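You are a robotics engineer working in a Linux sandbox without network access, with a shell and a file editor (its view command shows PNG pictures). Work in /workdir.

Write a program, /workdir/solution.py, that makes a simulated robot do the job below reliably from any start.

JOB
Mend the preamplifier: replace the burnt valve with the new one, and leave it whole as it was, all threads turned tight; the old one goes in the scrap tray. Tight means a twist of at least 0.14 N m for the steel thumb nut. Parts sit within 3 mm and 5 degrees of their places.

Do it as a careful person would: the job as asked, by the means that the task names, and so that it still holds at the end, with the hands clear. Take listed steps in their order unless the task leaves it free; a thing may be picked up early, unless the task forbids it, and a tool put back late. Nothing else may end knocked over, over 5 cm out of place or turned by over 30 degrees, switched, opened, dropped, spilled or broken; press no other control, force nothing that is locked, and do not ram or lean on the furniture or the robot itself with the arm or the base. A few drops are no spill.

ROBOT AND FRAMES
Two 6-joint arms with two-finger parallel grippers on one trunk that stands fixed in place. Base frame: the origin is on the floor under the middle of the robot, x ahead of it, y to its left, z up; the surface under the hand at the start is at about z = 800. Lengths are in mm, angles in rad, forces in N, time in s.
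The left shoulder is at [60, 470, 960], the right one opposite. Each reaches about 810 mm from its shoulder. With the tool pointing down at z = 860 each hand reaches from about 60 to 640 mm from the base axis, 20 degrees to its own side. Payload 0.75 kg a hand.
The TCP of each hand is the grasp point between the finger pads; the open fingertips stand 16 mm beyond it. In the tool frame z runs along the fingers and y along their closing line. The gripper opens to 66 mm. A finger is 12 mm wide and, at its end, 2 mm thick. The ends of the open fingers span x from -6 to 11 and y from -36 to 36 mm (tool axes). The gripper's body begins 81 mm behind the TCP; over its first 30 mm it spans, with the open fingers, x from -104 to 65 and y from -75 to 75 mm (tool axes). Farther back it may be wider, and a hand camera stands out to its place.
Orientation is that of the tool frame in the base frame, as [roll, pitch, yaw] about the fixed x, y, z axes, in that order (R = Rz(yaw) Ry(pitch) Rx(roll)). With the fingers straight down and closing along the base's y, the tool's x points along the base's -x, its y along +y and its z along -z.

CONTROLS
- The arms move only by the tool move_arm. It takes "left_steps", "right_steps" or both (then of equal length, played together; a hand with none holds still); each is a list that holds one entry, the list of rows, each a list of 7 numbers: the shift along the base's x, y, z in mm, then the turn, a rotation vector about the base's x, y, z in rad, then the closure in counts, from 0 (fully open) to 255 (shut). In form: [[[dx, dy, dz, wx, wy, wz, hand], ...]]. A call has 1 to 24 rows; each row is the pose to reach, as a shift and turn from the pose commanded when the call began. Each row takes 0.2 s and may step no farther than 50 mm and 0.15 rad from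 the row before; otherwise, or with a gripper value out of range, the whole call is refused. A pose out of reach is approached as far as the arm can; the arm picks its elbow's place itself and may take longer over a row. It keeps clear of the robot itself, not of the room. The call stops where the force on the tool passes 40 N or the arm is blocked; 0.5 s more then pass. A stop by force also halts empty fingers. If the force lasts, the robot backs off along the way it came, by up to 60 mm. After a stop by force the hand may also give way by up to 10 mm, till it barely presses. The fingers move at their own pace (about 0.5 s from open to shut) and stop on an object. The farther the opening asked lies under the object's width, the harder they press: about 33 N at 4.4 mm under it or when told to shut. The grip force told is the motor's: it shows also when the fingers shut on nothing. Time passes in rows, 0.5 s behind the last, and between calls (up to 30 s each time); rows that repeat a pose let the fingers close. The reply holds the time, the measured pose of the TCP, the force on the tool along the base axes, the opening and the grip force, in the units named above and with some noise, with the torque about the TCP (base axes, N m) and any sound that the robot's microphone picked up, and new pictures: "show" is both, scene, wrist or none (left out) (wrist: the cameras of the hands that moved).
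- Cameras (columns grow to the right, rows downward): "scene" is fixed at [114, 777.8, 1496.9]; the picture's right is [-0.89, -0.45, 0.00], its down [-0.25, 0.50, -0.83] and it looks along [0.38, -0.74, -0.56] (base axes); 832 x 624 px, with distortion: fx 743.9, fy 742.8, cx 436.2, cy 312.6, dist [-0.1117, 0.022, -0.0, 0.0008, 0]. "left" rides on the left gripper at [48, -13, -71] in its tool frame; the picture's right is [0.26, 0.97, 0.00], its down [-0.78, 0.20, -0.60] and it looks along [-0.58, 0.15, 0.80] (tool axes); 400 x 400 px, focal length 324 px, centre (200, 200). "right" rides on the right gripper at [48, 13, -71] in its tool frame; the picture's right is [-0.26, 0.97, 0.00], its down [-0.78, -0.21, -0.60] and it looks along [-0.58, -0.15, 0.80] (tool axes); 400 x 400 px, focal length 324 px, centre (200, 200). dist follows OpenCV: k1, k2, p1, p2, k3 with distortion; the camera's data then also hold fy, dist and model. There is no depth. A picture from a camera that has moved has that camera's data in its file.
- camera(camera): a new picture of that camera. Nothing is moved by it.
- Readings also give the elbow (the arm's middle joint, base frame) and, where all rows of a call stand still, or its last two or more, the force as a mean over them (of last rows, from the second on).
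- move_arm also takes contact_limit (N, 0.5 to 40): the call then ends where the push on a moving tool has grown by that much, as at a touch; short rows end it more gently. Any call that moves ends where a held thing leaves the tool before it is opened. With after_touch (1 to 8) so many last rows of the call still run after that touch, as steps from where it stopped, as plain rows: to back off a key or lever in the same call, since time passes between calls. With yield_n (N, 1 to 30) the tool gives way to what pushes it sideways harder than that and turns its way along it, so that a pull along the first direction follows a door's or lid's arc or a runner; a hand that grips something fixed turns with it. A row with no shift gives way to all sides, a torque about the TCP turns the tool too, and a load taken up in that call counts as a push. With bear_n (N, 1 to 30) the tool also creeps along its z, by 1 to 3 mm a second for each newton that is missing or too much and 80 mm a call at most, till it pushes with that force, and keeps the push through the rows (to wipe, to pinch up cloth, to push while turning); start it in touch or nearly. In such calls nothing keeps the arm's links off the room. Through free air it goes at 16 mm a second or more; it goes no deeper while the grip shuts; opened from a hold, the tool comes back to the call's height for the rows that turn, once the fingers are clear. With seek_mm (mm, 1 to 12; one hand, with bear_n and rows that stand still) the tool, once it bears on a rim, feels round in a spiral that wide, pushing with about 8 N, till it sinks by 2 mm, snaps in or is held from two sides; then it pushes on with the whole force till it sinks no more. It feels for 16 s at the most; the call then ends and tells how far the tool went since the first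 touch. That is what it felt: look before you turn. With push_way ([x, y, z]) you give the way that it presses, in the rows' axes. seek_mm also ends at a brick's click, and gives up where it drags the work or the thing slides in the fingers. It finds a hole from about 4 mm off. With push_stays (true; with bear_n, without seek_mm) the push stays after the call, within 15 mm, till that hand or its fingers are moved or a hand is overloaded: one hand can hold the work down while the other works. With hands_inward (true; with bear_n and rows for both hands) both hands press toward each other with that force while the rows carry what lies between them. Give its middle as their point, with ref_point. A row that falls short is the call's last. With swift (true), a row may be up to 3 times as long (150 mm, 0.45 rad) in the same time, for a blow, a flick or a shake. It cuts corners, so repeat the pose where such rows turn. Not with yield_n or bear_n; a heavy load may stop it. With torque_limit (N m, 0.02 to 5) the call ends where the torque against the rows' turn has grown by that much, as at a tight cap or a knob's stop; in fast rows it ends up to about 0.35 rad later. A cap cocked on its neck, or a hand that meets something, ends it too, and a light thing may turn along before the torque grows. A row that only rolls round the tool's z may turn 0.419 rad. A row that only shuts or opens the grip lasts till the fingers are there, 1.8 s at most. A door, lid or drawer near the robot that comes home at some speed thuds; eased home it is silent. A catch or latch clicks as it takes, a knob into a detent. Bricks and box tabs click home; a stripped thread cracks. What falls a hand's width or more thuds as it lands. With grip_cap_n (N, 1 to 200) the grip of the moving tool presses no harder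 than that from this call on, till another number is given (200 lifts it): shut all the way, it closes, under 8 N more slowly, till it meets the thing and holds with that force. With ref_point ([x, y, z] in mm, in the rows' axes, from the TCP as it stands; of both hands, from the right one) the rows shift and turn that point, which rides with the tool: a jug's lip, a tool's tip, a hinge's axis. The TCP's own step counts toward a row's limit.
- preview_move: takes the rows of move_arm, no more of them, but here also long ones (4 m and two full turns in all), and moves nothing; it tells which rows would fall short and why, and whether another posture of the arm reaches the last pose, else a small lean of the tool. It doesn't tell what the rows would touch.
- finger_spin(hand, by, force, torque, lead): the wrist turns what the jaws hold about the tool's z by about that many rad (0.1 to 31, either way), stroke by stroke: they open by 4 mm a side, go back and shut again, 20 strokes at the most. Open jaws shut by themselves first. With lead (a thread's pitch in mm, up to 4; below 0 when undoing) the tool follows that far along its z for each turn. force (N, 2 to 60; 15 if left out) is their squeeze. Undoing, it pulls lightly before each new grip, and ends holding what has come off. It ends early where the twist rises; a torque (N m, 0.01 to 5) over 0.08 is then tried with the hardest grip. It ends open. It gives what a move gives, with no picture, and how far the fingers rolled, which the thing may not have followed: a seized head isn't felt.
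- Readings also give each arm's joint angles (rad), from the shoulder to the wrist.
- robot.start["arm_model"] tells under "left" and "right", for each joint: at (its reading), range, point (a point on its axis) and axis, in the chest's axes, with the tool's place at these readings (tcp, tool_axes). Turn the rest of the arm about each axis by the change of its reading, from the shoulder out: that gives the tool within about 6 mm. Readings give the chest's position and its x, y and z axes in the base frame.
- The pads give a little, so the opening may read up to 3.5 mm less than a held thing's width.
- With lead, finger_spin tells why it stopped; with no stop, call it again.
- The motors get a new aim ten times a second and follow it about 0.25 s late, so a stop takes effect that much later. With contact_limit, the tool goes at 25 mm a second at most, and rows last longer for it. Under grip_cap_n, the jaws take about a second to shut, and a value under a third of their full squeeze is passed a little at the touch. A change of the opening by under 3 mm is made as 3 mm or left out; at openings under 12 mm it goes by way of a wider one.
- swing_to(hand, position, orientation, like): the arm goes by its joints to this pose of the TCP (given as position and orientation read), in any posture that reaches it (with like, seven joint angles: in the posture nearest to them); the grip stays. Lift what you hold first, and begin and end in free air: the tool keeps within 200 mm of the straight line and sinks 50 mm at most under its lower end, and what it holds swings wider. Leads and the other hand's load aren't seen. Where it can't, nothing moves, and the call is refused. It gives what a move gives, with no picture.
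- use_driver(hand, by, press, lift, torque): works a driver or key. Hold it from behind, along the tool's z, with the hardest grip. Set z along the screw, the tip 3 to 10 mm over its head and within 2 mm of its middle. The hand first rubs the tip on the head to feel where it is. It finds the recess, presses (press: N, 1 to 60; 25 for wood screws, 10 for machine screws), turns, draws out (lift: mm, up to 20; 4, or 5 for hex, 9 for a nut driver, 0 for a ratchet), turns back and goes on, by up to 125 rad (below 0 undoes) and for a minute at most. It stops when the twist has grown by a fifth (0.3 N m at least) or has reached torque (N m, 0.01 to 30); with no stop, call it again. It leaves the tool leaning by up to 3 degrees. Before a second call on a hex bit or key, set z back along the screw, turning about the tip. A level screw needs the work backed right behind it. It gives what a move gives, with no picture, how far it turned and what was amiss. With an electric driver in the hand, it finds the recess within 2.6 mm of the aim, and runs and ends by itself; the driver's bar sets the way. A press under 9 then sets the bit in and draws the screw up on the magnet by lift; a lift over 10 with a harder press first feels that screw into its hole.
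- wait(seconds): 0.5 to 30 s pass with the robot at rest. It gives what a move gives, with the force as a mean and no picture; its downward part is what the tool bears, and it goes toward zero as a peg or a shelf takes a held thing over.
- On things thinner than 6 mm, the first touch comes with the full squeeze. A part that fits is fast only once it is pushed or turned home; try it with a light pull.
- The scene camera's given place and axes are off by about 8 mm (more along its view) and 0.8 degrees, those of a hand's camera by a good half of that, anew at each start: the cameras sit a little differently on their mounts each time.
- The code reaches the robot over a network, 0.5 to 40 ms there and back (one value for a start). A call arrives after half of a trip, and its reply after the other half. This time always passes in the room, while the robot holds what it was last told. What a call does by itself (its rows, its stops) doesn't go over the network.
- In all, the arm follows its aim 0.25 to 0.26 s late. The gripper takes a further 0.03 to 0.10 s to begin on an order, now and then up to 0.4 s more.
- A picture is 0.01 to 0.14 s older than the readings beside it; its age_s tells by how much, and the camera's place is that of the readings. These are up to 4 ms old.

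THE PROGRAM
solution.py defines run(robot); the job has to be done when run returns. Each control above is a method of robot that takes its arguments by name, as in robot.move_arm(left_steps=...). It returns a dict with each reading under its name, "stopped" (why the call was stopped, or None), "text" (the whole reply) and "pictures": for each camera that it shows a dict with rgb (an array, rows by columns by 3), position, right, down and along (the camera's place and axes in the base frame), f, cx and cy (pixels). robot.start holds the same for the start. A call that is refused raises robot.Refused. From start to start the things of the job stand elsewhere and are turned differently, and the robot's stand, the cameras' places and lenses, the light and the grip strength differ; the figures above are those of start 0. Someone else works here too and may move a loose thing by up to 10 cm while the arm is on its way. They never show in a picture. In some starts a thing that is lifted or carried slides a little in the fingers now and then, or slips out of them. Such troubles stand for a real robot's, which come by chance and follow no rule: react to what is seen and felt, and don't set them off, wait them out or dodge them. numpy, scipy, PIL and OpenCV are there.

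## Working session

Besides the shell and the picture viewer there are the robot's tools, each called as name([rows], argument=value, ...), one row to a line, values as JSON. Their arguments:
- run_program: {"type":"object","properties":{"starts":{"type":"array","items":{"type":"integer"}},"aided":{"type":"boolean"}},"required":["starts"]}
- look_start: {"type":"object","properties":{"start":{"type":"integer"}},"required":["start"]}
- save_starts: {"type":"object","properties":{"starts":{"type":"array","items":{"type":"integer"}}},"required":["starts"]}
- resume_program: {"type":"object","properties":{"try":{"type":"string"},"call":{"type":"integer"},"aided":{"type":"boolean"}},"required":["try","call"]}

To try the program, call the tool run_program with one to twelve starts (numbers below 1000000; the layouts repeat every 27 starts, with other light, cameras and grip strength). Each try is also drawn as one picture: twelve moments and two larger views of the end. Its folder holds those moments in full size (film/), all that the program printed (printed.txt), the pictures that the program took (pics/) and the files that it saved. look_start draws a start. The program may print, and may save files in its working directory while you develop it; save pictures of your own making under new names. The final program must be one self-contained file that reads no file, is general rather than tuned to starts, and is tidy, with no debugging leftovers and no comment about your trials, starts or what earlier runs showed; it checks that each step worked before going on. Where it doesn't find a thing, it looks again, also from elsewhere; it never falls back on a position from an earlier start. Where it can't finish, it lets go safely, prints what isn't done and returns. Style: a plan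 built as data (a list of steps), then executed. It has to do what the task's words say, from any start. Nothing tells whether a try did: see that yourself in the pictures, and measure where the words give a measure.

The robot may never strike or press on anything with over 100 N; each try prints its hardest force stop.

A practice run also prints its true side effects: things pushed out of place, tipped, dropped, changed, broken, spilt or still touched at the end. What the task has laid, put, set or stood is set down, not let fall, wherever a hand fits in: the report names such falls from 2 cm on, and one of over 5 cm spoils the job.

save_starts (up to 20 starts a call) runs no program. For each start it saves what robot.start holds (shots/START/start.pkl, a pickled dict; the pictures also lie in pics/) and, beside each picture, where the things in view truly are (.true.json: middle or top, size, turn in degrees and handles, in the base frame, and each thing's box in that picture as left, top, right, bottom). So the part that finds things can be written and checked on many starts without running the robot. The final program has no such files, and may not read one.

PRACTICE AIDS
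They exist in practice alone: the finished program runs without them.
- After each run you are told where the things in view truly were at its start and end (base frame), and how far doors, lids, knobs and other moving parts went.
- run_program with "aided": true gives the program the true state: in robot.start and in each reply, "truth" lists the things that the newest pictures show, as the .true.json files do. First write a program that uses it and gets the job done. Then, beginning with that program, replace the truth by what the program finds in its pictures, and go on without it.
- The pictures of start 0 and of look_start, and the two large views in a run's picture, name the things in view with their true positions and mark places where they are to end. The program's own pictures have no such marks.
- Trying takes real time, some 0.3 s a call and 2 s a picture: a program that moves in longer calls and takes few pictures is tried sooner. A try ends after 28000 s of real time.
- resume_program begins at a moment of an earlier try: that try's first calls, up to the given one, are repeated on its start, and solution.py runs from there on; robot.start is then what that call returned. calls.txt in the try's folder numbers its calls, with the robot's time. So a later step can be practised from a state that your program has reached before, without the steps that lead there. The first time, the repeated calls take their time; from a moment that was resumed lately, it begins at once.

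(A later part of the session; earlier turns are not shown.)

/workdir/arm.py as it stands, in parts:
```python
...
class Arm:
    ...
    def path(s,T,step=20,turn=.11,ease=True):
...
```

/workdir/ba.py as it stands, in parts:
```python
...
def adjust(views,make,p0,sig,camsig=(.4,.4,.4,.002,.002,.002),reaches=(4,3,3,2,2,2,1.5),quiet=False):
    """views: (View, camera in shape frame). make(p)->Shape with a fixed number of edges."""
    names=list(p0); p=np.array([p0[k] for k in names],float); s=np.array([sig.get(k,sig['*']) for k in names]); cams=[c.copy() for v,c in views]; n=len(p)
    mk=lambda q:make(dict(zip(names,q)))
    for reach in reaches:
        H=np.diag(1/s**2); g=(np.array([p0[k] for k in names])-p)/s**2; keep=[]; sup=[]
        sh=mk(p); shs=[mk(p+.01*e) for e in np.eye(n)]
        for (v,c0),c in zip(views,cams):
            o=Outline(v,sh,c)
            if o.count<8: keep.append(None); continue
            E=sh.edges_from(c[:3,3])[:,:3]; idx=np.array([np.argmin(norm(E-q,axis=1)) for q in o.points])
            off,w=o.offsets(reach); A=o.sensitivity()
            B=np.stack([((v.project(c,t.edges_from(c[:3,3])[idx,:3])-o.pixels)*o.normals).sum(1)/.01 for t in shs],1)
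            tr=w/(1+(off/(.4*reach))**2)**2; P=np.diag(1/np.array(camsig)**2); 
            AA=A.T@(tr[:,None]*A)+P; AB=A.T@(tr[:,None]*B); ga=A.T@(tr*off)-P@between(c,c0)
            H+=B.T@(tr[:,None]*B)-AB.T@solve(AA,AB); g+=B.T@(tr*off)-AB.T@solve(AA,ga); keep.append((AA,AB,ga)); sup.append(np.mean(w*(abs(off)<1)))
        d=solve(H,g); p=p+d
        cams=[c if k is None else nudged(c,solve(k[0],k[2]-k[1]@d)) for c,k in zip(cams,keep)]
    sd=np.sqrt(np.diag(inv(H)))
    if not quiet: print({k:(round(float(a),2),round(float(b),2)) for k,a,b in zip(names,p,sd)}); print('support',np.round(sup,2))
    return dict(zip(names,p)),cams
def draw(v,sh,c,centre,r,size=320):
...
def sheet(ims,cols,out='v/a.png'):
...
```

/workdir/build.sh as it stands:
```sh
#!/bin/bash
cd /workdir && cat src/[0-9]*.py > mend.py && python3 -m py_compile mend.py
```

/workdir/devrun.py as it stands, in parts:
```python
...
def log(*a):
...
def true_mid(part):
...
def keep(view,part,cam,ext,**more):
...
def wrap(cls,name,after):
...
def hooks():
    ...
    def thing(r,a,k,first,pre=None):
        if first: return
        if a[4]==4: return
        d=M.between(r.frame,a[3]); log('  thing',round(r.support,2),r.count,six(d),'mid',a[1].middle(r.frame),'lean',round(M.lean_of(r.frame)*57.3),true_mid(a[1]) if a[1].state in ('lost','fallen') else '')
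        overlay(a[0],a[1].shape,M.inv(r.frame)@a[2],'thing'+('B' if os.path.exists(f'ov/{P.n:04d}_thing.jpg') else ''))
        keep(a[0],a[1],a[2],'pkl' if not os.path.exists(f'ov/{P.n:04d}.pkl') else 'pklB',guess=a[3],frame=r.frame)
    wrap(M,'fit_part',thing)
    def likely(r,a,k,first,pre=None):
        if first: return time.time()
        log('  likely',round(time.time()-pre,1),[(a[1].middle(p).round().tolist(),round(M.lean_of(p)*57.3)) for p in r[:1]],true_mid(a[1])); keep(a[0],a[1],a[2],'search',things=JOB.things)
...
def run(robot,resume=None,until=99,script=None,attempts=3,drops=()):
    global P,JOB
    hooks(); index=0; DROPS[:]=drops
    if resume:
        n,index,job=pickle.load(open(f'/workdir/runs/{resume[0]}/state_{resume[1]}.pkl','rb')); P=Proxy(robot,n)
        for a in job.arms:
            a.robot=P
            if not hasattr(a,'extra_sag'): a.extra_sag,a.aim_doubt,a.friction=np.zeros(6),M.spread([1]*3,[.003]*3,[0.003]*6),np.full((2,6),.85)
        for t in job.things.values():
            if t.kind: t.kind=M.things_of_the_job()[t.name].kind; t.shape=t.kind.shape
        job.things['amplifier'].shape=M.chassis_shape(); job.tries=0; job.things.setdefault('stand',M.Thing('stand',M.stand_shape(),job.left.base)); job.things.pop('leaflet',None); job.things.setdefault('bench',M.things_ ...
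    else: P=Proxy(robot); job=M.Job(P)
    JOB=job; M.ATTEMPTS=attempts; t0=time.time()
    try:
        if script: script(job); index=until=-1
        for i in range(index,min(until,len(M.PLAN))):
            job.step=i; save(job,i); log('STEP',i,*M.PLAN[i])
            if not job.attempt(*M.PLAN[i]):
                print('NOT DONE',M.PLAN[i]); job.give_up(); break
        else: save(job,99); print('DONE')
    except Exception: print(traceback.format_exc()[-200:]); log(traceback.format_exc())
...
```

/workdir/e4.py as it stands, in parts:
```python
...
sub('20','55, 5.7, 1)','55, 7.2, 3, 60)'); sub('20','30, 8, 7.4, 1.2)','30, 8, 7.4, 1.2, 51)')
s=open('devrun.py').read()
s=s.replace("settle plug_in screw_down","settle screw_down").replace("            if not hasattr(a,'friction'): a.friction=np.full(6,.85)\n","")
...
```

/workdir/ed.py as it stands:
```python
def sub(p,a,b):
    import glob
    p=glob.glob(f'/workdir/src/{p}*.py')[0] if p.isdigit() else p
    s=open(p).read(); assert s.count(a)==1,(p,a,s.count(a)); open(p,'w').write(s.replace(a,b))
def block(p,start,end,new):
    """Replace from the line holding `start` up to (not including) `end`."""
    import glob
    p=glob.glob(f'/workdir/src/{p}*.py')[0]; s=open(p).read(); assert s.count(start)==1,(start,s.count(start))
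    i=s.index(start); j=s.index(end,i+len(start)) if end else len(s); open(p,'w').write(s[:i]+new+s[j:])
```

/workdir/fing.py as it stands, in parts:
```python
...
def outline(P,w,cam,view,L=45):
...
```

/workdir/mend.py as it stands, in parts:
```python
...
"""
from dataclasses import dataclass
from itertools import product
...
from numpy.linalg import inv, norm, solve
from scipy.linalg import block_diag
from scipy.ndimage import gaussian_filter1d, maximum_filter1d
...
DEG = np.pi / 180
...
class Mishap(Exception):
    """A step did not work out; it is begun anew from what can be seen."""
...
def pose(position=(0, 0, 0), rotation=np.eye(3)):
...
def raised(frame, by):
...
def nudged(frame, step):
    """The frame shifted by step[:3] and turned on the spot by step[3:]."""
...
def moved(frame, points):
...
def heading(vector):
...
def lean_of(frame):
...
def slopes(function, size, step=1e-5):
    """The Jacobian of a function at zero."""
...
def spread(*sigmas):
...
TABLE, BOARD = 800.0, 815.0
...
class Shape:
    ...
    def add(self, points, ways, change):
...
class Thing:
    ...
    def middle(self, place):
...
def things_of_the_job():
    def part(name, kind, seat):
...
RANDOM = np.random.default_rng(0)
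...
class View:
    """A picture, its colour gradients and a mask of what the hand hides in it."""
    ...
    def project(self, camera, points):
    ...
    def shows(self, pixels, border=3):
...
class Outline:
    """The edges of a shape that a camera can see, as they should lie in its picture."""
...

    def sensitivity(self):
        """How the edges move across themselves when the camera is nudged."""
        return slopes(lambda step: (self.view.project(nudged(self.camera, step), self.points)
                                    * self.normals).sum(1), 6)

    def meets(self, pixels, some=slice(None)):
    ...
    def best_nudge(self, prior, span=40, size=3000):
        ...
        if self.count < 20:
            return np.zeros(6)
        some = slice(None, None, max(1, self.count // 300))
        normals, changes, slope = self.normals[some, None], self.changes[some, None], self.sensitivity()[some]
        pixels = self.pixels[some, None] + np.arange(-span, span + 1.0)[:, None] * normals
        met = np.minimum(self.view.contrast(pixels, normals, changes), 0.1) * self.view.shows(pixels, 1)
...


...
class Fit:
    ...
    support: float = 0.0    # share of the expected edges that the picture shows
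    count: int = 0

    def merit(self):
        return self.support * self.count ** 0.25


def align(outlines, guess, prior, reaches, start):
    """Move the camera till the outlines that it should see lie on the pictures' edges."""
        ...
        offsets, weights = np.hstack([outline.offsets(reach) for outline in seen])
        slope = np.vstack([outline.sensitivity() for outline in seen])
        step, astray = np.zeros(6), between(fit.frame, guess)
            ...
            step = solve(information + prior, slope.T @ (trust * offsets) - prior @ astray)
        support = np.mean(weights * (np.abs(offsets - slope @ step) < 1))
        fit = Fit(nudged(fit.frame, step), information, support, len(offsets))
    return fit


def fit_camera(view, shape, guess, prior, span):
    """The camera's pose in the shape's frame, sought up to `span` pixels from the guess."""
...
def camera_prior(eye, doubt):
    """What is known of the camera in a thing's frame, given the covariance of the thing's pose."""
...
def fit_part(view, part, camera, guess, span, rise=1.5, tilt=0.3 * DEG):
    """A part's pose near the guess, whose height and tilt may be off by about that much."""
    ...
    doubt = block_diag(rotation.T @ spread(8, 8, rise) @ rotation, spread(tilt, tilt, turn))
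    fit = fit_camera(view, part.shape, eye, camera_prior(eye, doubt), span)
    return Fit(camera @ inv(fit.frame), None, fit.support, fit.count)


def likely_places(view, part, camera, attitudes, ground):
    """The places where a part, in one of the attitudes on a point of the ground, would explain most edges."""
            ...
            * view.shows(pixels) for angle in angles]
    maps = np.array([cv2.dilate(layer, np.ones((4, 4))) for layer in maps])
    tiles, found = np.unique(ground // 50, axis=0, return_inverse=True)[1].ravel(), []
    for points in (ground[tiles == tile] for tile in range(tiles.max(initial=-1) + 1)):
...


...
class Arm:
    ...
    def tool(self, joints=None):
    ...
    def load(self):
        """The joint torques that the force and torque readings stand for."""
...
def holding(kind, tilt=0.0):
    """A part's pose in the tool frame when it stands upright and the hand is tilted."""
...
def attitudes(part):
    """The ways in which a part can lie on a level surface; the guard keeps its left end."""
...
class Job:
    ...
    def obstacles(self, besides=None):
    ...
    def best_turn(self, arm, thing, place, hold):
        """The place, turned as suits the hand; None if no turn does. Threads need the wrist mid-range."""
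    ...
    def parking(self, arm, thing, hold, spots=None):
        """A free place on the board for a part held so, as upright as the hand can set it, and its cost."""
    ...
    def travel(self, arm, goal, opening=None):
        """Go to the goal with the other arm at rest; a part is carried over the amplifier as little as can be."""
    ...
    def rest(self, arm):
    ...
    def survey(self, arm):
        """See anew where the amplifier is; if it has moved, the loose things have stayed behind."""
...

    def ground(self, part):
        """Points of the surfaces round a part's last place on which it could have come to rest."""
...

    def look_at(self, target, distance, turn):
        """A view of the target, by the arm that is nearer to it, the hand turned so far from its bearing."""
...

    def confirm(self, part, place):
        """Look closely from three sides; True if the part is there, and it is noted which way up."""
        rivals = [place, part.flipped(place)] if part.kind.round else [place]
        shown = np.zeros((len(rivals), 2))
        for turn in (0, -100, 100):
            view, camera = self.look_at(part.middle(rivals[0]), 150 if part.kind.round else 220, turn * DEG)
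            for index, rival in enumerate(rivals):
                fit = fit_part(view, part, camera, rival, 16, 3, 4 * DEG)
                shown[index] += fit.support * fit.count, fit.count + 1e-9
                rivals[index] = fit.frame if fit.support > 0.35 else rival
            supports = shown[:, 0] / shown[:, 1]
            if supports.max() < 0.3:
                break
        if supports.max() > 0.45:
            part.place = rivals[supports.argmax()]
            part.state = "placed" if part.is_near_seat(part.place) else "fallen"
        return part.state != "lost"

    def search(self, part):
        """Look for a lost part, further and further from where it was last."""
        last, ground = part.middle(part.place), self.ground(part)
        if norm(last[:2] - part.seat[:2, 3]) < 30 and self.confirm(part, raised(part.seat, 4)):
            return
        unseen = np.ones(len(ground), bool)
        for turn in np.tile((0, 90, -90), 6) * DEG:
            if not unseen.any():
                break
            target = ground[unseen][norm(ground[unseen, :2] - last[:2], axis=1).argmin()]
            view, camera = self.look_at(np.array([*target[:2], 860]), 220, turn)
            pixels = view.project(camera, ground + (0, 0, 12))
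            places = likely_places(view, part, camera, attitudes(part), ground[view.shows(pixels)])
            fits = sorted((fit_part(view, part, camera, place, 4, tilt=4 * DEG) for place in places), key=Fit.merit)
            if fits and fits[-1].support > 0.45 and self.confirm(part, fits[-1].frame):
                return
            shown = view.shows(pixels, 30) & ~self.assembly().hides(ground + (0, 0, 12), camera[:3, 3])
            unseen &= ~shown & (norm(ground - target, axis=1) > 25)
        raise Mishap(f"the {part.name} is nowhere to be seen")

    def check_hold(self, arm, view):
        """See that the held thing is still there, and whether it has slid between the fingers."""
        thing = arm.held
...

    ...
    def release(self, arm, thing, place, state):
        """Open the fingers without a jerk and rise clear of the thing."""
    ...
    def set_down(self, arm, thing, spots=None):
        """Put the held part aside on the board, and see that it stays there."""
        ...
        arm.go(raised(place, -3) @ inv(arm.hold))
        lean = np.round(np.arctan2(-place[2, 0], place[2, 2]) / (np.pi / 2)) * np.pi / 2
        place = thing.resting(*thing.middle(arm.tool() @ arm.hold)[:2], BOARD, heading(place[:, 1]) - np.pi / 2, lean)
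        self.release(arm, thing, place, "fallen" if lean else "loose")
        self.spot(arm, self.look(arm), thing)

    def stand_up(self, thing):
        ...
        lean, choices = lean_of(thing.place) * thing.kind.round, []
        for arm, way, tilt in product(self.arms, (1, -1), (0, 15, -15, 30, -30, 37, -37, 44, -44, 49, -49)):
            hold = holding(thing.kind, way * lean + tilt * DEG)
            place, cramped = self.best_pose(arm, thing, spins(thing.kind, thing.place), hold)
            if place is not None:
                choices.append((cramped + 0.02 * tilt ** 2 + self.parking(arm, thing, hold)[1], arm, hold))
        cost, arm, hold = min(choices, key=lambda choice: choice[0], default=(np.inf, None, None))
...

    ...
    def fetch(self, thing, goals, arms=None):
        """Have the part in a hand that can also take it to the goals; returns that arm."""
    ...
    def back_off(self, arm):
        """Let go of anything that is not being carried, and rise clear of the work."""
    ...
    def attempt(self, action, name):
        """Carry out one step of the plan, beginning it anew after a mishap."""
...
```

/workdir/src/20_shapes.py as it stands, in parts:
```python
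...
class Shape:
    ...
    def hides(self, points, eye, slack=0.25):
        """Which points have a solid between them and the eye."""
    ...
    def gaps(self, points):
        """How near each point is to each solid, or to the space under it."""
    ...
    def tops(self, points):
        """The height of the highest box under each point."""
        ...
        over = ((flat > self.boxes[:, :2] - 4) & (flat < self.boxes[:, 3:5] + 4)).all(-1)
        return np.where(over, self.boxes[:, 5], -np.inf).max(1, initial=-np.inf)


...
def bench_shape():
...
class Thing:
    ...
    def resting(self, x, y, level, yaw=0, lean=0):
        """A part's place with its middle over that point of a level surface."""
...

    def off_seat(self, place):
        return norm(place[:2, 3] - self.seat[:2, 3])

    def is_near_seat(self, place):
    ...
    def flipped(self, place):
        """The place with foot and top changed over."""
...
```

```bash
cd /workdir; uptime; grep -n "STEP\|MISHAP" runs/045_start0/trace.txt | cut -c1-110; awk '/STEP 9/,0' runs/045_start0/trace.txt | grep -v "sight\|trim" | cut -c1-150 | awk 'NR>12' | tail -62
```

```text
 21:45:42 up  9:47,  0 users,  load average: 0.00, 0.00, 0.00
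1:   0     0 STEP 0 find_work amplifier
12:  29    51 STEP 1 take_off left nut
49: 106   182 STEP 2 take_off right nut
88: 215   346 STEP 3 take_off guard
101: 239   379 STEP 4 take_off can
120: 262   408 STEP 5 scrap burnt valve
152: 318   484 STEP 6 put_on new valve
181: 363   543 STEP 7 put_on can
216: 412   600 STEP 8 put_on guard
240: 443   640 STEP 9 put_on left nut
243: 448   651 MISHAP the left nut is not where it was
350: 609   935 STEP 10 put_on right nut
416: 747  1134 STEP 11 inspect amplifier
 604   931   roll -0.002   [  0.3  89.4 956.8] [ 8.  -6.4  9.7] twist 0.26 19.6 q6 -0.297
 605   932   roll -0.008   [  0.3  89.3 956.9] [ 0.5 -0.5  3.9] twist 0.29 19.6 q6 -0.304
 606   932   roll -0.005   [  0.2  89.4 956.8] [ 7.9 -6.5  8.3] twist 0.33 19.6 q6 -0.308
 606   932   tighten left nut left pinch [  0.2  89.4 956.8] yaw -51 tilt 1 [ 7.9 -6.5  8.3] 19.6 
 606   932   screw_down left nut left pinch [  0.2  89.4 956.8] yaw -51 tilt 1 [ 7.9 -6.5  8.3] 19.6 
 609   935   release left nut left pinch [  0.6  88.9 977.4] yaw -51 tilt 1 [ 1.7 -0.8 -6.4] 31.5 
 609   935 STEP 10 put_on right nut
 611   940   thing 0.48 85 [ 4.   0.7  0.4  0.  -0.  -0. ] mid [-57.9 314.7 822.8] lean 0 
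 613   942   thing 0.67 85 [-0.5  1.   1.   0.  -0.  -0. ] mid [-58.4 315.8 823.8] lean 0 
 618   947   take right nut left pinch [-58.5 316.3 828. ] yaw -16 tilt 13 [2.9 0.  0.2] 31.0 [([448.0, 204.0, 949.0], 18.0, 0), ([388.0, 428.0, 822.0
 619   948   shut right nut left pinch [-58.4 316.3 828. ] yaw -15 tilt 13 [2.7 1.  0.4] 20.7 
 620   949   lift right nut left pinch [-58.8 315.5 847.5] yaw -16 tilt 12 [ 0.8  0.  -7.7] 20.7 
 623   956   slide 0.60 [ 0.2 -0.  -0.7 -0.  -0.6  0. ] err (array([-1. , -0.3, -0.4]), 1)
 625   957   slide 0.60 [ 0.  -0.  -0.   0.  -0.2  0. ] err (array([-0.4,  0.4,  0.7]), 0)
 626   959   hover right nut left pinch [ -0.1 -90.7 968.7] yaw -49 tilt 12 [ 6.6 -7.6 -3.2] 20.0 
 632   966   land 5.1 [ 4.4  3.5 10.4] [ 11.3 -12.5  12.4]
 633   967   pull -9 [  4.4 -86.5 964.4] [-7.   7.4  8.6] 19.8 lifting -11.6
 633   967   touch -0.6 [ 0.2  0.7 -0.6  0.2  0.8  0.5] seat [4.5 3.5]
 638   973   land 6.8 [-1.1  0.   6.8] [-12.1  13.5  -4.9]
 639   974   pull -9 [ -1. -90. 958.] [-3.2  2.9  5.8] 19.6 lifting -6.9
 640   974   pull -9 [ -1.  -90.  957.9] [ 4.8 -5.4 15.2] 19.6 lifting -11.7
 640   974   touch -6.4 [-0.6 -0.9 -6.4 -0.1  0.9 -0.3] seat [-1.  -0.1]
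 640   974   enter right nut left pinch [ -1.  -90.  957.9] yaw -50 tilt 11 [ 4.8 -5.4 15.2] 19.6 
 640   974   settle right nut left pinch [ -1.  -90.  957.9] yaw -50 tilt 11 [ 4.8 -5.4 15.2] 19.6 
 641   976   roll -1.047   [ -1.6 -90.1 957.2] [ 1.7 -1.8  3.5] twist 0.06 20.5 q6 -1.068
 646   983   roll -2.094   [ -1.6 -91.6 955.7] [-5.8  6.8  0.4] twist 0.07 20.5 q6 -1.052
 650   990   roll -2.094   [ -1.8 -91.9 959. ] [ 3.2 -4.2  7.4] twist 0.11 20.5 q6 -1.052
 655   996   roll -2.094   [ -0.5 -90.1 955.2] [-0.2  1.2  0.6] twist 0.02 20.5 q6 -1.054
 660  1004   roll -2.094   [ -0.4 -89.7 956.8] [ 1.  -0.6  4.9] twist 0.1 20.5 q6 -1.047
 664  1010   roll -2.094   [ -0.1 -90.1 952.6] [ 4.9 -4.6  3.5] twist 0.05 20.5 q6 -1.061
 668  1017   roll -2.094   [  0.2 -87.7 955. ] [-7.4  7.4  0.3] twist 0.07 20.5 q6 -1.045
 673  1023   roll -2.094   [  0.1 -89.5 955.6] [-5.5  6.5 -0.4] twist 0.05 20.7 q6 -1.041
 676  1029   roll -2.094   [  0.2 -88.9 955.1] [-8.7 10.7 -0.2] twist 0.03 21.3 q6 -1.057
 683  1038   roll -2.094   [  0.3 -88.6 956.5] [-5.1  6.4  2.1] twist 0.08 20.7 q6 -1.047
 691  1049   roll -2.094   [  0.4 -89.7 954.1] [  9.6 -10.2  11.8] twist 0.05 20.5 q6 -1.047
 697  1057   roll -2.094   [  0.8 -89.3 954.3] [-0.3 -0.6  3. ] twist 0.03 20.7 q6 -1.046
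 701  1064   roll -2.094   [  0.9 -88.9 953.6] [ 4.9 -4.7  5.2] twist 0.04 20.7 q6 -1.051
 707  1072   roll -2.094   [  1.3 -88.4 952.3] [-2.2  2.8  3.1] twist 0.06 21.1 q6 -1.054
 711  1078   roll -2.094   [  1.  -88.5 951.6] [ 2.2 -1.5  2.5] twist 0.09 21.8 q6 -1.051
 716  1088   roll -1.047  0.08 [ -0.1 -88.9 953.6] [ 7.9 -7.   8.9] twist 0.14 19.6 q6 -0.006
 717  1094   roll -1.047  0.08 [  1.4 -88.1 952.1] [0.2 0.3 1. ] twist 0.13 20.5 q6 -1.041
 721  1103   roll -1.047  0.08 [ -0.6 -88.4 955.1] [-0.4  1.8  4.2] twist 0.08 20.5 q6 -0.002
 722  1108   roll -1.047  0.08 [  1.  -87.4 955.1] [-10.2  12.5   0.7] twist 0.07 20.2 q6 -1.04
 725  1115   roll -1.047  0.08 [  0.4 -89.1 955. ] [-8.7 10.   0.6] twist 0.0 20.0 q6 -0.01
 726  1116    ! stopped in row 4 (left hand): the torque grew by the amount asked; the commanded pose is now the measured one
 726  1116   roll -1.047 STOP 0.08 [  0.  -88.7 954.8] [-5.5  7.3 -2.1] twist -0.28 19.6 q6 -0.166
 733  1123   roll -0.03   [ -1.1 -89.3 953.2] [-10.6  12.7  -0.3] twist 0.07 20.2 q6 0.004
 734  1124   roll -0.027   [ -1.  -89.4 953. ] [ 10.8 -13.4  12.3] twist 0.06 20.0 q6 -0.017
 735  1124   roll -0.028   [ -0.9 -89.5 952.9] [ 11.4 -12.6  10.6] twist 0.03 20.0 q6 -0.048
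 736  1125   roll -0.03   [ -1.2 -89.2 952.8] [-10.9  12.6  -0.2] twist -0.03 19.8 q6 -0.084
 737  1126   roll -0.03   [ -1.1 -89.2 952.7] [-2.2  3.4  2.6] twist 0.12 19.8 q6 -0.098
 738  1126   roll -0.022   [ -1.2 -89.2 952.7] [-2.8  2.   2.9] twist 0.14 19.6 q6 -0.116
 739  1127   roll -0.02   [ -1.2 -89.3 952.8] [-1.8  3.   3.5] twist 0.21 19.6 q6 -0.133
 740  1128   roll -0.013   [ -1.2 -89.2 952.6] [-1.2  3.2  3.5] twist 0.22 19.6 q6 -0.142
 741  1128   roll -0.012   [ -1.1 -89.2 952.7] [-2.   3.4  2.6] twist 0.25 19.6 q6 -0.149
 742  1129   roll -0.009   [ -1.1 -89.2 952.6] [-2.4  2.7  3.2] twist 0.27 19.6 q6 -0.157
 743  1130   roll -0.007   [ -1.1 -89.2 952.7] [-2.6  3.   3.1] twist 0.32 19.6 q6 -0.162
 744  1131   roll -0.002   [ -1.1 -89.1 952.7] [-2.2  3.1  3.1] twist 0.29 19.6 q6 -0.167
 744  1131   tighten right nut left pinch [ -1.1 -89.1 952.7] yaw -58 tilt 12 [-2.2  3.1  3.1] 19.6 
 744  1131   screw_down right nut left pinch [ -1.1 -89.1 952.7] yaw -58 tilt 12 [-2.2  3.1  3.1] 19.6 
 747  1134   release right nut left pinch [ -0.8 -89.5 975.4] yaw -58 tilt 12 [-14.4  17.8  -6. ] 30.6 
 747  1134 STEP 11 inspect amplifier
```

```bash
cd /workdir; sed -n 240,343p runs/045_start0/trace.txt | grep -v "sight\|trim" | cut -c1-128 | awk '{ if ($0 ~ /roll -3.14/ && ++k>2) next; print }' | head -70
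```

```text
 443   640 STEP 9 put_on left nut
 446   649   thing 0.54 85 [ 2.6  6.2  0.3  0.  -0.   0. ] mid [-58.1 191.4 822.8] lean 0 
 448   651   thing 0.0 0 [ 0.  0.  0. -0.  0.  0.] mid [-58.1 191.4 822.8] lean 0 
 448   651 MISHAP the left nut is not where it was
 455   663   likely 2.3 [([125.0, -18.0, 826.0], 90)] [([40.0, 202.0, 822.0], 0), ([-53.0, 317.0, 822.0], 0)]
 457   670   thing 0.16 100 [ 1.1  7.8 -0.1  0.2 -0.1  0.4] mid [143.8  76.1 848.7] lean 89 [([40.0, 202.0, 822.0], 0), ([-53.0,
 457   670   thing 0.17 101 [ 3.3  6.6  0.1  0.2 -0.1  0.5] mid [145.9  74.9 849. ] lean 91 [([40.0, 202.0, 822.0], 0), ([-53.0,
 459   675   likely 2.2 [([155.0, 360.0, 849.0], 90)] [([40.0, 202.0, 822.0], 0), ([-53.0, 317.0, 822.0], 0)]
 461   682   thing 0.23 105 [ 8.3 -5.2  0.4 -0.2 -0.2  0.9] mid [167.9 357.7 849.4] lean 89 [([40.0, 202.0, 822.0], 0), ([-53.0,
 461   682   thing 0.15 99 [ 0.7  3.8  0.  -0.1 -0.1 -0.2] mid [160.2 366.6 849. ] lean 91 [([40.0, 202.0, 822.0], 0), ([-53.0, 
 464   689   likely 1.2 [([-50.0, 60.0, 826.0], 90)] [([40.0, 202.0, 822.0], 0), ([-53.0, 317.0, 822.0], 0)]
 466   695   thing 0.24 105 [-7.1 -2.4 -0.2 -0.  -0.7  0.3] mid [-51.1 110.  871.2] lean 87 [([40.0, 202.0, 822.0], 0), ([-53.0,
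 466   695   thing 0.28 103 [-7.8 -2.4 -0.4  0.  -0.7 -0.3] mid [-51.8 110.  870.8] lean 93 [([40.0, 202.0, 822.0], 0), ([-53.0,
 468   697   likely 1.9 [([125.0, 32.0, 826.0], 90)] [([40.0, 202.0, 822.0], 0), ([-53.0, 317.0, 822.0], 0)]
 470   703   thing 0.35 93 [-8.4 -2.7 -0.3 -1.5 -0.  -0.5] mid [118.  111.3 825.3] lean 91 [([40.0, 202.0, 822.0], 0), ([-53.0, 
 470   703   thing 0.26 94 [-7.8 -2.7 -0.5 -0.7 -0.  -0.6] mid [118.5 111.3 825.4] lean 89 [([40.0, 202.0, 822.0], 0), ([-53.0, 
 473   710   thing 0.19 103 [ 0.4  4.1 -0.3  0.   0.   0.1] mid [118.5 115.4 825. ] lean 91 [([40.0, 202.0, 822.0], 0), ([-53.0,
 473   710   thing 0.13 105 [-6.6 -0.5  0.1  0.   0.  -0.3] mid [119.8 113.5 825.9] lean 90 [([40.0, 202.0, 822.0], 0), ([-53.0,
 476   719   likely 1.6 [([138.0, 292.0, 849.0], 90)] [([40.0, 202.0, 822.0], 0), ([-53.0, 317.0, 822.0], 0)]
 479   730   likely 1.8 [([22.0, -38.0, 953.0], 90)] [([40.0, 202.0, 822.0], 0), ([-53.0, 317.0, 822.0], 0)]
 482   738   thing 0.1 105 [-0.8  5.4 -0.2 -0.1 -0.1 -0.2] mid [-59.1  49.9 825.5] lean 90 [([40.0, 202.0, 822.0], 0), ([-53.0, 
 482   738   thing 0.1 103 [ 1.  -2.3  0.1 -0.1 -0.1  0.2] mid [-57.2  42.3 825.9] lean 90 [([40.0, 202.0, 822.0], 0), ([-53.0, 
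 484   742   likely 2.0 [([38.0, 202.0, 822.0], 0)] [([40.0, 202.0, 822.0], 0), ([-53.0, 317.0, 822.0], 0)]
 486   748   thing 0.49 84 [-0.3  0.8  0.6  0.9 -0.8  0. ] mid [ 38.1 202.7 822.6] lean 2 [([40.0, 202.0, 822.0], 0), ([-53.0, 3
 486   748   thing 0.32 112 [ 0.4  0.6  0.  -0.4 -0.6 -0. ] mid [ 39.  202.5 822.1] lean 178 [([40.0, 202.0, 822.0], 0), ([-53.0
 488   754   thing 0.5 85 [ 1.8  1.3  0.9 -0.1  0.7  0. ] mid [ 40.  204.  823.6] lean 1 [([40.0, 202.0, 822.0], 0), ([-53.0, 31
 488   754   thing 0.3 113 [ 0.7  0.4  0.1  0.1  0.4 -0. ] mid [ 39.3 202.4 822.2] lean 179 [([40.0, 202.0, 822.0], 0), ([-53.0,
 491   763   thing 0.52 85 [-2.7 -1.9  0.8  1.1 -0.2  0. ] mid [ 37.3 202.  824.3] lean 2 [([40.0, 202.0, 822.0], 0), ([-53.0, 3
 491   763   thing 0.33 113 [-0.9  1.1  0.2 -0.1 -0.2  0. ] mid [ 37.7 203.1 822.3] lean 179 [([40.0, 202.0, 822.0], 0), ([-53.0
 493   768   thing 0.6 85 [ 0.3  2.2  0.2 -0.4 -0.6 -0. ] mid [ 37.5 204.2 824.6] lean 2 [([40.0, 202.0, 822.0], 0), ([-53.0, 31
 495   770   thing 0.82 84 [-0.2 -0.2 -0.2 -0.1  1.1  0. ] mid [ 37.4 204.  824.4] lean 1 [([40.0, 202.0, 822.0], 0), ([-53.0, 3
 500   775   take left nut left pinch [ 37.6 203.5 830. ] yaw -15 tilt 1 [ 0.7 -1.1  0.7] 31.0 [([483.0, 316.0, 822.0], 56.0, 0)
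 501   776   shut left nut left pinch [ 37.5 203.1 830.1] yaw -15 tilt 1 [-2.2  0.7  0.1] 19.6 
 502   777   lift left nut left pinch [ 36.4 203.7 849.3] yaw -15 tilt 1 [ 2.5  0.1 -8. ] 19.6 
 505   782   slide 0.50 [-0.4 -0.  -1.1 -0.   0.2  0. ] err (array([ 0.2, -0.2, -1.7]), 1)
 507   784   slide 0.49 [ 0.  -0.   0.2  0.   0.2 -0. ] err (array([ 0.9, -0.4, -0.4]), 1)
 508   785   hover left nut left pinch [  1.4  89.4 974.3] yaw -35 tilt 1 [13.2 -9.1  2.1] 19.6 
 514   792   land 7.1 [ 2.5  3.7 11.9] [-3.7  2.3  7.2]
 515   793   pull -9 [  3.3  93.3 967.5] [ 3.5 -0.8 13.8] 19.6 lifting -12.2
 515   793   touch 0.8 [-0.  -0.4  0.8 -0.1  0.4  0.2] seat [2.6 3.7]
 518   797   land 6.3 [ 0.4 -0.6 11.2] [-9.4  6.1  1.4]
 519   798   pull -9 [  1.2  89.  967.6] [ 6.6 -5.5 15.6] 19.6 lifting -11.6
 519   798   touch 0.1 [ 0.6 -0.1  0.1 -0.1  0.7 -0.5] seat [ 0.4 -0.5]
 527   807   land 6.0 [-0.5  0.9  9.4] [-1.3  1.   2.9]
 528   808   pull -9 [ -0.1  90.1 961.3] [ 8.4 -6.8 13.1] 19.6 lifting -8.3
 529   809   pull -9 [ -0.2  90.2 961.4] [ 3.1 -2.8 15.1] 19.6 lifting -13.2
 529   809   touch -6.1 [-0.6 -0.3 -6.1 -0.1  1.3  0.1] seat [-1.   0.7]
 529   809   enter left nut left pinch [ -0.2  90.2 961.4] yaw -35 tilt 1 [ 3.1 -2.8 15.1] 19.6 
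 529   809   settle left nut left pinch [ -0.2  90.2 961.4] yaw -35 tilt 1 [ 3.1 -2.8 15.1] 19.6 
 530   810   roll -1.571   [ -0.5  90.1 961.4] [0.5 0.4 3.4] twist 0.01 19.6 q6 -1.587
 534   818   roll -3.142   [  0.4  90.9 961.5] [-2.4  3.2  3.9] twist 0.04 19.6 q6 -1.574
 538   826   roll -3.142   [  0.3  90.7 961.3] [-1.6  2.   0.4] twist 0.02 19.6 q6 -1.574
 574   895   roll -1.571  0.08 [ -0.5  92.5 956.9] [-5.4  5.5  6.3] twist 0.05 19.4 q6 0.0
 575   900   roll -1.571  0.08 [  2.1  93.2 956.6] [ 4.6 -1.8  2.3] twist 0.09 19.4 q6 -1.567
 580   911   roll -1.571  0.08 [  0.7  91.9 955.4] [ 3.3 -2.6  9.9] twist 0.12 19.6 q6 0.017
 581   913    ! stopped in row 5 (left hand): the torque grew by the amount asked; the commanded pose is now the measured one
 581   913   roll -1.571 STOP 0.08 [  0.7  92.  955.5] [-6.1  3.9 -2.4] twist -0.1 19.6 q6 -0.279
 586   918   roll -0.03   [  0.2  89.7 957.3] [ 4.3 -3.8  7.4] twist 0.16 20.7 q6 0.004
 587   919   roll -0.018   [  0.2  89.6 957.3] [ 4.6 -4.3  6.6] twist 0.1 20.5 q6 -0.024
 588   920   roll -0.024   [  0.2  89.6 957.2] [ 0.2 -1.   4.9] twist 0.09 20.5 q6 -0.039
 589   920   roll -0.025   [  0.   89.6 957.2] [-0.2 -0.6  3.7] twist 0.07 20.2 q6 -0.073
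 590   921   roll -0.027   [  0.3  89.4 957.2] [ 6.2 -4.9  7.4] twist 0.02 20.2 q6 -0.101
 591   922   roll -0.03   [ -0.2  89.5 957.3] [-7.   5.2  0.4] twist -0.04 19.8 q6 -0.138
 592   922   roll -0.03   [  0.   89.5 957.1] [ 5.1 -2.6  7. ] twist -0.0 19.8 q6 -0.165
 593   923   roll -0.03   [ -0.   89.4 957.1] [-0.5 -0.1  4.1] twist -0.01 19.6 q6 -0.195
 594   924   roll -0.03   [  0.2  89.5 957. ] [ 4.2 -2.6  4.8] twist 0.05 19.6 q6 -0.217
 595   925   roll -0.029   [  0.3  89.3 957. ] [ 8.9 -6.1  9.4] twist 0.16 19.6 q6 -0.237
 596   925   roll -0.018   [  0.   89.5 956.9] [-7.8  3.9 -0.2] twist 0.19 19.6 q6 -0.254
 597   926   roll -0.015   [  0.2  89.4 956.9] [ 5.1 -4.3  7.5] twist 0.26 19.6 q6 -0.261
 598   927   roll -0.008   [  0.3  89.4 956.9] [ 7.9 -6.5  9.3] twist 0.27 19.6 q6 -0.266
```

```bash
cd /workdir; cat > e.py <<'F'
from ed import *
sub('10','from scipy.linalg import block_diag','from scipy.linalg import block_diag, eigvalsh')
sub('30','''    def sensitivity(self):
        """How the edges move across themselves when the camera is nudged."""
        return slopes(lambda step: (self.view.project(nudged(self.camera, step), self.points)
                                    * self.normals).sum(1), 6)
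''','''    def sensitivity(self, frame):
        """How the edges move across themselves when a frame that carries the camera is nudged."""
        carried = inv(frame) @ self.camera
        return slopes(lambda step: (self.view.project(nudged(frame, step) @ carried, self.points)
                                    * self.normals).sum(1), 6)
''')
sub('30','''        normals, changes, slope = self.normals[some, None], self.changes[some, None], self.sensitivity()[some]
''','''        normals, changes = self.normals[some, None], self.changes[some, None]
        slope = self.sensitivity(self.camera)[some]
''')
sub('30','outline.sensitivity() for','outline.sensitivity(fit.frame) for')
sub('30','''    count: int = 0

''','''    count: int = 0
    least: float = 0.0      # the same share, among the edges of the direction that is shown worst

''')
sub('30','''        support = np.mean(weights * (np.abs(offsets - slope @ step) < 1))
        fit = Fit(nudged(fit.frame, step), information, support, len(offsets))
''','''        met, normals = weights * (np.abs(offsets - slope @ step) < 1), np.vstack([outline.normals for outline in seen])
        least = eigvalsh(normals.T * met @ normals, normals.T @ normals + np.eye(2))[0]
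        fit = Fit(nudged(fit.frame, step), information, met.mean(), len(met), least)
''')
sub('30','''    fit = fit_camera(view, part.shape, eye, camera_prior(eye, doubt), span)
    return Fit(camera @ inv(fit.frame), None, fit.support, fit.count)
''','''    fit = fit_camera(view, part.shape, eye, camera_prior(eye, doubt), span)
    return replace(fit, frame=camera @ inv(fit.frame))
''')
sub('30','''    return Fit(camera @ inv(fit.frame), None, fit.support, fit.count)
''','''    return replace(fit, frame=camera @ inv(fit.frame))
''')
sub('10','from dataclasses import dataclass','from dataclasses import dataclass, replace')
F
python3 e.py; sed -i 's/o.sensitivity()/o.sensitivity(c)/' ba.py; ./build.sh; cat > t77.py <<'F'
import pickle,glob,sys,time,numpy as np
import mend as M
from mend import *
np.set_printoptions(precision=1,suppress=True,linewidth=200)
def get(f):
    d=pickle.load(open(f,'rb')); v=View(d['pic']); v.hidden=np.unpackbits(d['hidden'])[:160000].reshape(400,400).copy()
    T=things_of_the_job(); th=d['things']
    for t in th.values():
        if t.name in T: t.shape=T[t.name].shape; t.kind=T[t.name].kind
    job=Job.__new__(Job); job.things=th; job.left=type('A',(),dict(base=th['stand'].place))
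    return d,v,job,th[d['name']]
if __name__=='__main__':
  for f in sorted(sum([glob.glob(f'runs/{r}*/ov/*.search') for r in sys.argv[1:]],[])):
    d,v,job,p=get(f); g=job.ground(p); g=g[g[:,0]<138]; px=v.project(d['cam'],g+(0,0,12))
    pl=likely_places(v,p,d['cam'],attitudes(p),g[v.shows(px)])
    fits=[fit_part(v,p,d['cam'],q,4,tilt=4*DEG) for q in pl]
    true=np.array([t[0] for t in d['true']]) if d['true'] else np.zeros((1,3))
    ok=[norm(true-p.middle(x.frame),axis=1).min()<7 for x in fits]
    vis=v.shows(v.project(d['cam'],true),15).any()
    b=lambda L,k: (round(max([k(x) for x in L],default=0),2))
    T=[x for x,o in zip(fits,ok) if o]; F=[x for x,o in zip(fits,ok) if not o]
    print(f[5:8],f[-11:-7],p.name,'vis' if vis else '---','true',b(T,lambda x:x.support),b(T,lambda x:x.least),'false',b(F,lambda x:x.support),b(F,lambda x:x.least))
F
python3 t77.py 038 041 045
```

```text
Traceback (most recent call last):
  File "/workdir/t77.py", line 14, in <module>
    d,v,job,p=get(f); g=job.ground(p); g=g[g[:,0]<138]; px=v.project(d['cam'],g+(0,0,12))
              ~~~^^^
  File "/workdir/t77.py", line 10, in get
    job=Job.__new__(Job); job.things=th; job.left=type('A',(),dict(base=th['stand'].place))
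                                                                        ~~^^^^^^^^^
KeyError: 'stand'
```

```bash
cd /workdir; python3 t77.py 041 045
```

```text
041 0326 can vis true 0.81 0.69 false 0.73 0.62
041 0451 new valve vis true 0.45 0.38 false 0.61 0.55
041 0459 new valve vis true 0 0 false 0.61 0.53
041 0467 new valve vis true 0.51 0.45 false 0.49 0.47
041 0478 new valve vis true 0 0 false 0.57 0.5
041 0482 new valve --- true 0 0 false 0.54 0.5
041 0487 new valve vis true 0.67 0.62 false 0.44 0.39
041 0526 can --- true 0 0 false 0.72 0.52
041 0531 can --- true 0 0 false 0.5 0.44
041 0614 guard vis true 0.88 0.85 false 0.72 0.63
045 0455 left nut vis true 0.67 0.59 false 0.74 0.45
045 0459 left nut vis true 0.31 0.25 false 0.5 0.37
045 0464 left nut --- true 0 0 false 0.59 0.45
045 0468 left nut vis true 0 0 false 0.83 0.49
045 0476 left nut vis true 0 0 false 0.36 0.19
045 0479 left nut --- true 0 0 false 0.58 0.46
045 0484 left nut vis true 0.68 0.61 false 0.46 0.37
```

```bash
cd /workdir; cat > t78.py <<'F'
from t77 import *
from ba import draw,sheet
ims=[]
for a in sys.argv[1:]:
    r,n=a.split(':'); f=glob.glob(f'runs/{r}*/ov/{int(n):04d}.search')[0]
    d,v,job,p=get(f); g=job.ground(p); g=g[g[:,0]<138]; px=v.project(d['cam'],g+(0,0,12))
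    fits=[fit_part(v,p,d['cam'],q,4,tilt=4*DEG) for q in likely_places(v,p,d['cam'],attitudes(p),g[v.shows(px)])]
    true=np.array([t[0] for t in d['true']]); x=max([x for x in fits if norm(true-p.middle(x.frame),axis=1).min()>7],key=lambda x:x.least)
    eye=inv(x.frame)@d['cam']; c=(0,0,p.kind.height/2); ims.append(draw(v,p.shape,eye,c,70,260)); print(a,p.middle(x.frame),x.count,round(x.least,2))
sheet(ims,4)
F
python3 t78.py 041:326 041:451 041:459 041:478 041:526 045:455 045:468 045:479
```

```text
041:326 [  2.2 331.6 845.3] 41 0.62
041:451 [ -10.2 -217.5  825.1] 95 0.55
041:459 [ 42.7 180.  841.1] 149 0.53
041:478 [   2.5 -221.2  841.6] 150 0.5
041:526 [ 66.9  32.  923.7] 111 0.52
045:455 [107.9  81.3 870.3] 97 0.45
045:468 [ 40.5  26.3 870.1] 104 0.49
045:479 [-72.2 -80.6 821.8] 114 0.46
```

View /workdir/v/a.png

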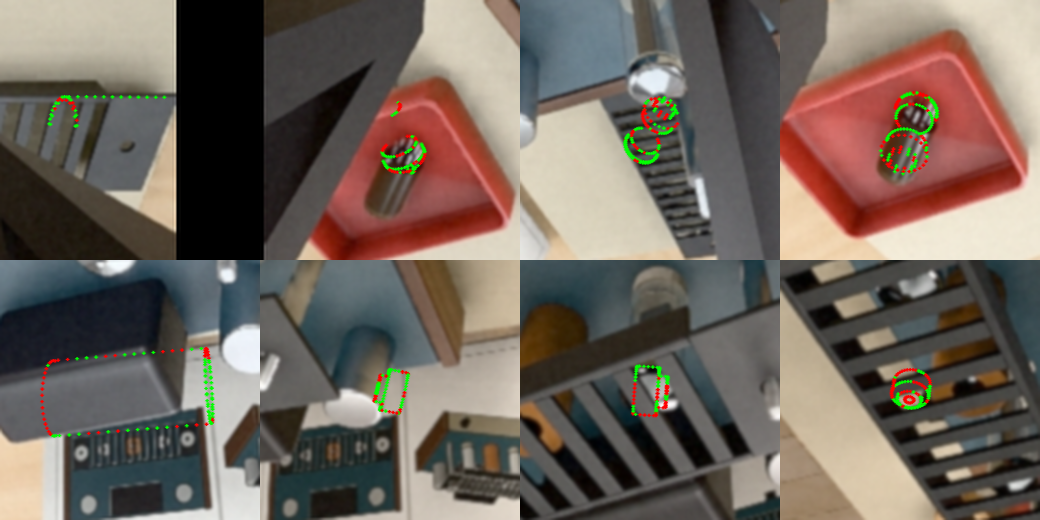

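```bash
cd /workdir; cat > e.py <<'F'
from ed import *
sub('20','''    def off_seat(self, place):''','''    def settled(self, place, level):
        """The nearest place in which a part stands or lies square on a level surface."""
        quarters = round(lean_of(place) / (np.pi / 2))
        yaw = heading(place[:, 2]) if quarters == 1 else heading(place[:, 1]) - np.pi / 2
        return self.resting(*self.middle(place)[:2], level, yaw, quarters * np.pi / 2)

    def off_seat(self, place):''')
sub('50','''        lean = np.round(np.arctan2(-place[2, 0], place[2, 2]) / (np.pi / 2)) * np.pi / 2
        place = thing.resting(*thing.middle(arm.tool() @ arm.hold)[:2], BOARD, heading(place[:, 1]) - np.pi / 2, lean)
        self.release(arm, thing, place, "fallen" if lean else "loose")
''','''        place = thing.settled(arm.tool() @ arm.hold, BOARD)
        self.release(arm, thing, place, "fallen" if lean_of(place) > 1 else "loose")
''')
sub('30','''def likely_places(''','''def fit_jointly(shots, part, guess):
    """A part's pose near the guess that suits several views at once, and how well they show it there."""
    anchor = pose(part.middle(guess))
    prior = inv(spread([4] * 3, np.array([8, 8, 0.1 if part.kind.round else 8]) * DEG))

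    def outlines(frame):
        return [Outline(view, part.shape, frame @ inv(anchor) @ camera) for view, camera in shots]

    view, camera = shots[-1]
    starts = guess, fit_part(view, part, camera, guess, 16, 3, 4 * DEG).frame
    fits = [align(outlines, inv(guess) @ anchor, prior, (10, 8, 6, 4, 3, 3), inv(start) @ anchor) for start in starts]
    place = anchor @ inv(max(fits, key=Fit.merit).frame)
    fits = [fit_part(view, part, camera, place, 0) for view, camera in shots]
    return Fit(place, least=np.mean([fit.least for fit in fits]))


def likely_places(''')
sub('30','''    maps = np.array([cv2.dilate(layer, np.ones((4, 4))) for layer in maps])
''','''    maps = [cv2.dilate(layer, np.ones((4, 4))) for layer in maps]
    maps = np.array([layer - 0.7 * cv2.GaussianBlur(layer, (0, 0), 7) for layer in maps])   # clutter counts for less
''')
block('50','    def ground(self, part):','    def look_at(','''    def level(self, points):
        """The height of the uppermost surface at each point."""
        return np.max([thing.place[2, 3] + thing.shape.tops(moved(inv(thing.place), points))
                       for thing in self.obstacles()], 0)

    def ground(self, part):
        """Points of the surfaces round a part's last place on which it could have come to rest."""
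        xs, ys = np.arange(-160, 135, 2.5), np.arange(-300, 300, 2.5) + part.place[1, 3]
        points = np.array(list(product(xs, ys, [0])))
        points[:, 2] = self.level(points)
        in_tray = (np.abs(moved(inv(self.things["tray"].place), points)[:, :2]) < (55, 42)).all(1)
        points = points[(points[:, 2] > 0) & (moved(inv(self.left.base), points)[:, 0] > 230) & ~in_tray]
        return points[self.gaps(points + (0, 0, 14), self.things["holder"]).min(1) > 5]

    def in_sight(self, view, camera, points):
        """Which points the view shows, with nothing known in front of them."""
        shown = view.shows(view.project(camera, points), 12)
        for thing in self.obstacles():
            local = inv(thing.place)
            shown[shown] = ~thing.shape.hides(moved(local, points[shown]), moved(local, camera[:3, 3]), -3.5)
        return shown

''')
block('50','    def confirm(self, part, place):','    def check_hold(','''    def confirm(self, part, place):
        """Look closely from three sides; True if the part is there, and it is noted how it lies."""
        fits, shots = [Fit(place), Fit(part.flipped(place))][:1 + part.kind.round], []
        for turn in np.array([0, -100, 100, -50, 50, 150]) * DEG:
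            middle = part.middle(fits[0].frame)
            view, camera = self.look_at(middle, 150 if part.kind.round else 220, turn)
            if part.is_near_seat(place) or self.in_sight(view, camera, middle[None] + (0, 0, 6))[0]:
                shots.append((view, camera))
                fits = sorted((fit_jointly(shots, part, fit.frame) for fit in fits), key=lambda fit: -fit.least)
                if fits[0].least < 0.25 or len(shots) == 3:
                    break
        if len(shots) < 2 or fits[0].least < 0.38:
            return False
        place = fits[0].frame
        square = part.settled(place, self.level(part.middle(place)[None])[0])
        is_square = norm(part.middle(square) - part.middle(place)) < 4 and norm(square[:3, 2] - place[:3, 2]) < 0.1
        part.place = square if is_square else place
        part.state = "placed" if part.is_near_seat(place) else "fallen"
        return True

    def search(self, part):
        """Look for a lost part where it is most likely to be, then further afield and from other sides."""
        last, ground = part.middle(part.place), self.ground(part)
        if part.off_seat(part.place) < 30 and self.confirm(part, raised(part.seat, 4)):
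            return
        chance, ruled_out = np.exp(-norm(ground[:, :2] - last[:2], axis=1) / 60), []
        targets = RANDOM.choice(ground[:, :2], 300)
        around = np.array([norm(ground[:, :2] - target, axis=1) < 65 for target in targets])
        for turn in np.tile((0, 90, -90), 5) * DEG:
            best = np.argmax(around @ chance)
            view, camera = self.look_at(np.array([*targets[best], 850]), 220, turn)
            shown = self.in_sight(view, camera, ground + (0, 0, 14))
            chance *= np.where(shown, 0.1, 1) * np.where(around[best], 0.6, 1)
            places = likely_places(view, part, camera, attitudes(part), ground[shown])
            fits = [fit_part(view, part, camera, place, 4, tilt=4 * DEG) for place in places]
            for fit in sorted(fits, key=lambda fit: -fit.least * fit.count ** 0.25)[:6]:
                middle = part.middle(fit.frame)
                if fit.least > 0.36 and all(norm(middle - other) > 8 for other in ruled_out):
                    if self.confirm(part, fit.frame):
                        return
                    ruled_out.append(middle)
        raise Mishap(f"the {part.name} is nowhere to be seen")

''')
sub('50','''        for arm, way, tilt in product(self.arms, (1, -1), (0, 15, -15, 30, -30, 37, -37, 44, -44, 49, -49)):
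            hold = holding(thing.kind, way * lean + tilt * DEG)
''','''        tilts = (0, 15, -15, 30, -30, 37, -37, 44, -44, 49, -49)
        for arm, way, tilt, short in product(self.arms, (1, -1), tilts, (0, 3)):
            hold = raised(holding(thing.kind, way * lean + tilt * DEG), short)
''')
sub('50','''                choices.append((cramped + 0.02 * tilt ** 2 + self.parking(arm, thing, hold)[1], arm, hold))''','''                cost = cramped + 0.02 * tilt ** 2 + 50 * short + self.parking(arm, thing, hold)[1]
                choices.append((cost, arm, hold))''')
F
python3 e.py; ./build.sh; sed -i 's/g=g\[g\[:,0\]<138\]; px=v.project(d\[.cam.\],g+(0,0,12))/sh=job.in_sight(v,d["cam"],g+(0,0,14))/; s/g\[v.shows(px)\]/g[sh]/' t77.py t78.py; sed -i "s/vis=v.shows(v.project(d\['cam'\],true),15).any()/vis=job.in_sight(v,d['cam'],true+(0,0,6)).any()/" t77.py; python3 t77.py 041 045
```

```text
041 0326 can vis true 0.81 0.69 false 0.7 0.5
041 0451 new valve vis true 0.45 0.38 false 0.44 0.39
041 0459 new valve vis true 0.48 0.44 false 0.61 0.52
041 0467 new valve vis true 0.51 0.45 false 0.49 0.47
041 0478 new valve vis true 0 0 false 0.42 0.33
041 0482 new valve --- true 0 0 false 0.54 0.5
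041 0487 new valve vis true 0.67 0.62 false 0.45 0.38
041 0526 can --- true 0 0 false 0.81 0.52
041 0531 can --- true 0 0 false 0.59 0.5
041 0614 guard vis true 0.88 0.85 false 0.72 0.63
045 0455 left nut vis true 0.67 0.59 false 0.72 0.45
045 0459 left nut --- true 0.41 0.31 false 0.48 0.3
045 0464 left nut --- true 0 0 false 0.69 0.41
045 0468 left nut vis true 0.54 0.51 false 0.64 0.38
045 0476 left nut --- true 0 0 false 0.4 0.27
045 0479 left nut --- true 0 0 false 0.71 0.45
045 0484 left nut vis true 0.68 0.61 false 0.38 0.36/workdir/mend.py:77: RuntimeWarning: invalid value encountered in matmul
  return np.asarray(points) @ frame[:3, :3].T + frame[:3, 3]
```

```bash
cd /workdir; cat > e.py <<'F'
from ed import *
sub('20','return np.where(over, self.boxes[:, 5], -np.inf).max(1, initial=-np.inf)','return np.where(over, self.boxes[:, 5], -TABLE).max(1, initial=-TABLE)')
sub('50','points[(points[:, 2] > 0) &','points[(points[:, 2] >= TABLE - 5) &')
sub('devrun.py','        if a[4]==4: return\n','        if a[4]!=24: return\n')
sub('devrun.py','''    def likely(r,a''','''    def joint(r,a,k,first,pre=None):
        if first: return
        log('  joint',len(a[0]),round(r.least,2),'mid',a[1].middle(r.frame),'z',np.round(r.frame[:3,2],2).tolist(),true_mid(a[1]))
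        if not os.path.exists(f'ov/{P.n:04d}.joint'): keep(a[0][-1][0],a[1],a[0][-1][1],'joint',guess=a[2],frame=r.frame,k=len(a[0]))
    wrap(M,'fit_jointly',joint)
    def likely(r,a''')
sub('devrun.py',"job.things.pop('leaflet',None); job.things.setdefault('bench',M.things_of_the_job()['bench'])","job.things['bench'].shape=M.bench_shape()")
F
python3 e.py; cat > fuzz.py <<'F'
import numpy as np, mend as M, devrun as D
def make(names,seed):
    def script(job):
        rng=np.random.default_rng(seed); job.step=0; dead=set()
        for name in names:
            if name in dead: continue
            part=job.things[name]; D.log('TRIAL',name); n0=D.P.n; out=rng.random()<.5
            try:
                arm=job.fetch(part,[part.seat]); seat=job.best_turn(arm,part,part.seat,arm.hold); hover=M.raised(seat,part.kind.draw+10)@M.inv(arm.hold)
                drop=[int(rng.integers(2,20)),255*max(0,1-(arm.width+12)/66)]; rows=drop[0]
                if not out: D.P.drop=drop
                job.travel(arm,hover)
                if out: D.P.drop=drop
                job.set_down(arm,part)
            except M.Mishap: pass
            if D.P.drop or part.state=='loose': D.P.drop=None; print(name,'no drop'); continue
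            job.back_off(job.busy[0]); job.survey(job.busy[0]); at=part.middle(part.place).round(); true=D.true_mid(part)
            ok=job.attempt('take_off',name); msg=f"{name} {'out' if out else 'in'} {rows} lost at {at} true {true} {'OK' if ok else 'FAILED'} {D.P.n-n0}"; print(msg); D.log('RESULT',msg)
            if not ok: dead.add(name); job.back_off(job.busy[0]); part.state='lost'
    return script
F
cat > fz.sh <<'F'
#!/bin/bash
# usage: fz.sh run step "names" seed
cd /workdir; ./build.sh
cat > solution.py <<G
import sys; sys.path.insert(0,'/workdir')
def run(robot):
    import devrun,fuzz
    devrun.run(robot,resume=('$1',$2),attempts=${5:-2},script=fuzz.make($3,$4))
G
grep "STEP $2 " runs/$1/trace.txt
F
chmod +x fz.sh; ./fz.sh 045_start9 8 "['guard']*8" 1
```

```text
 357   530 STEP 8 put_on guard
```

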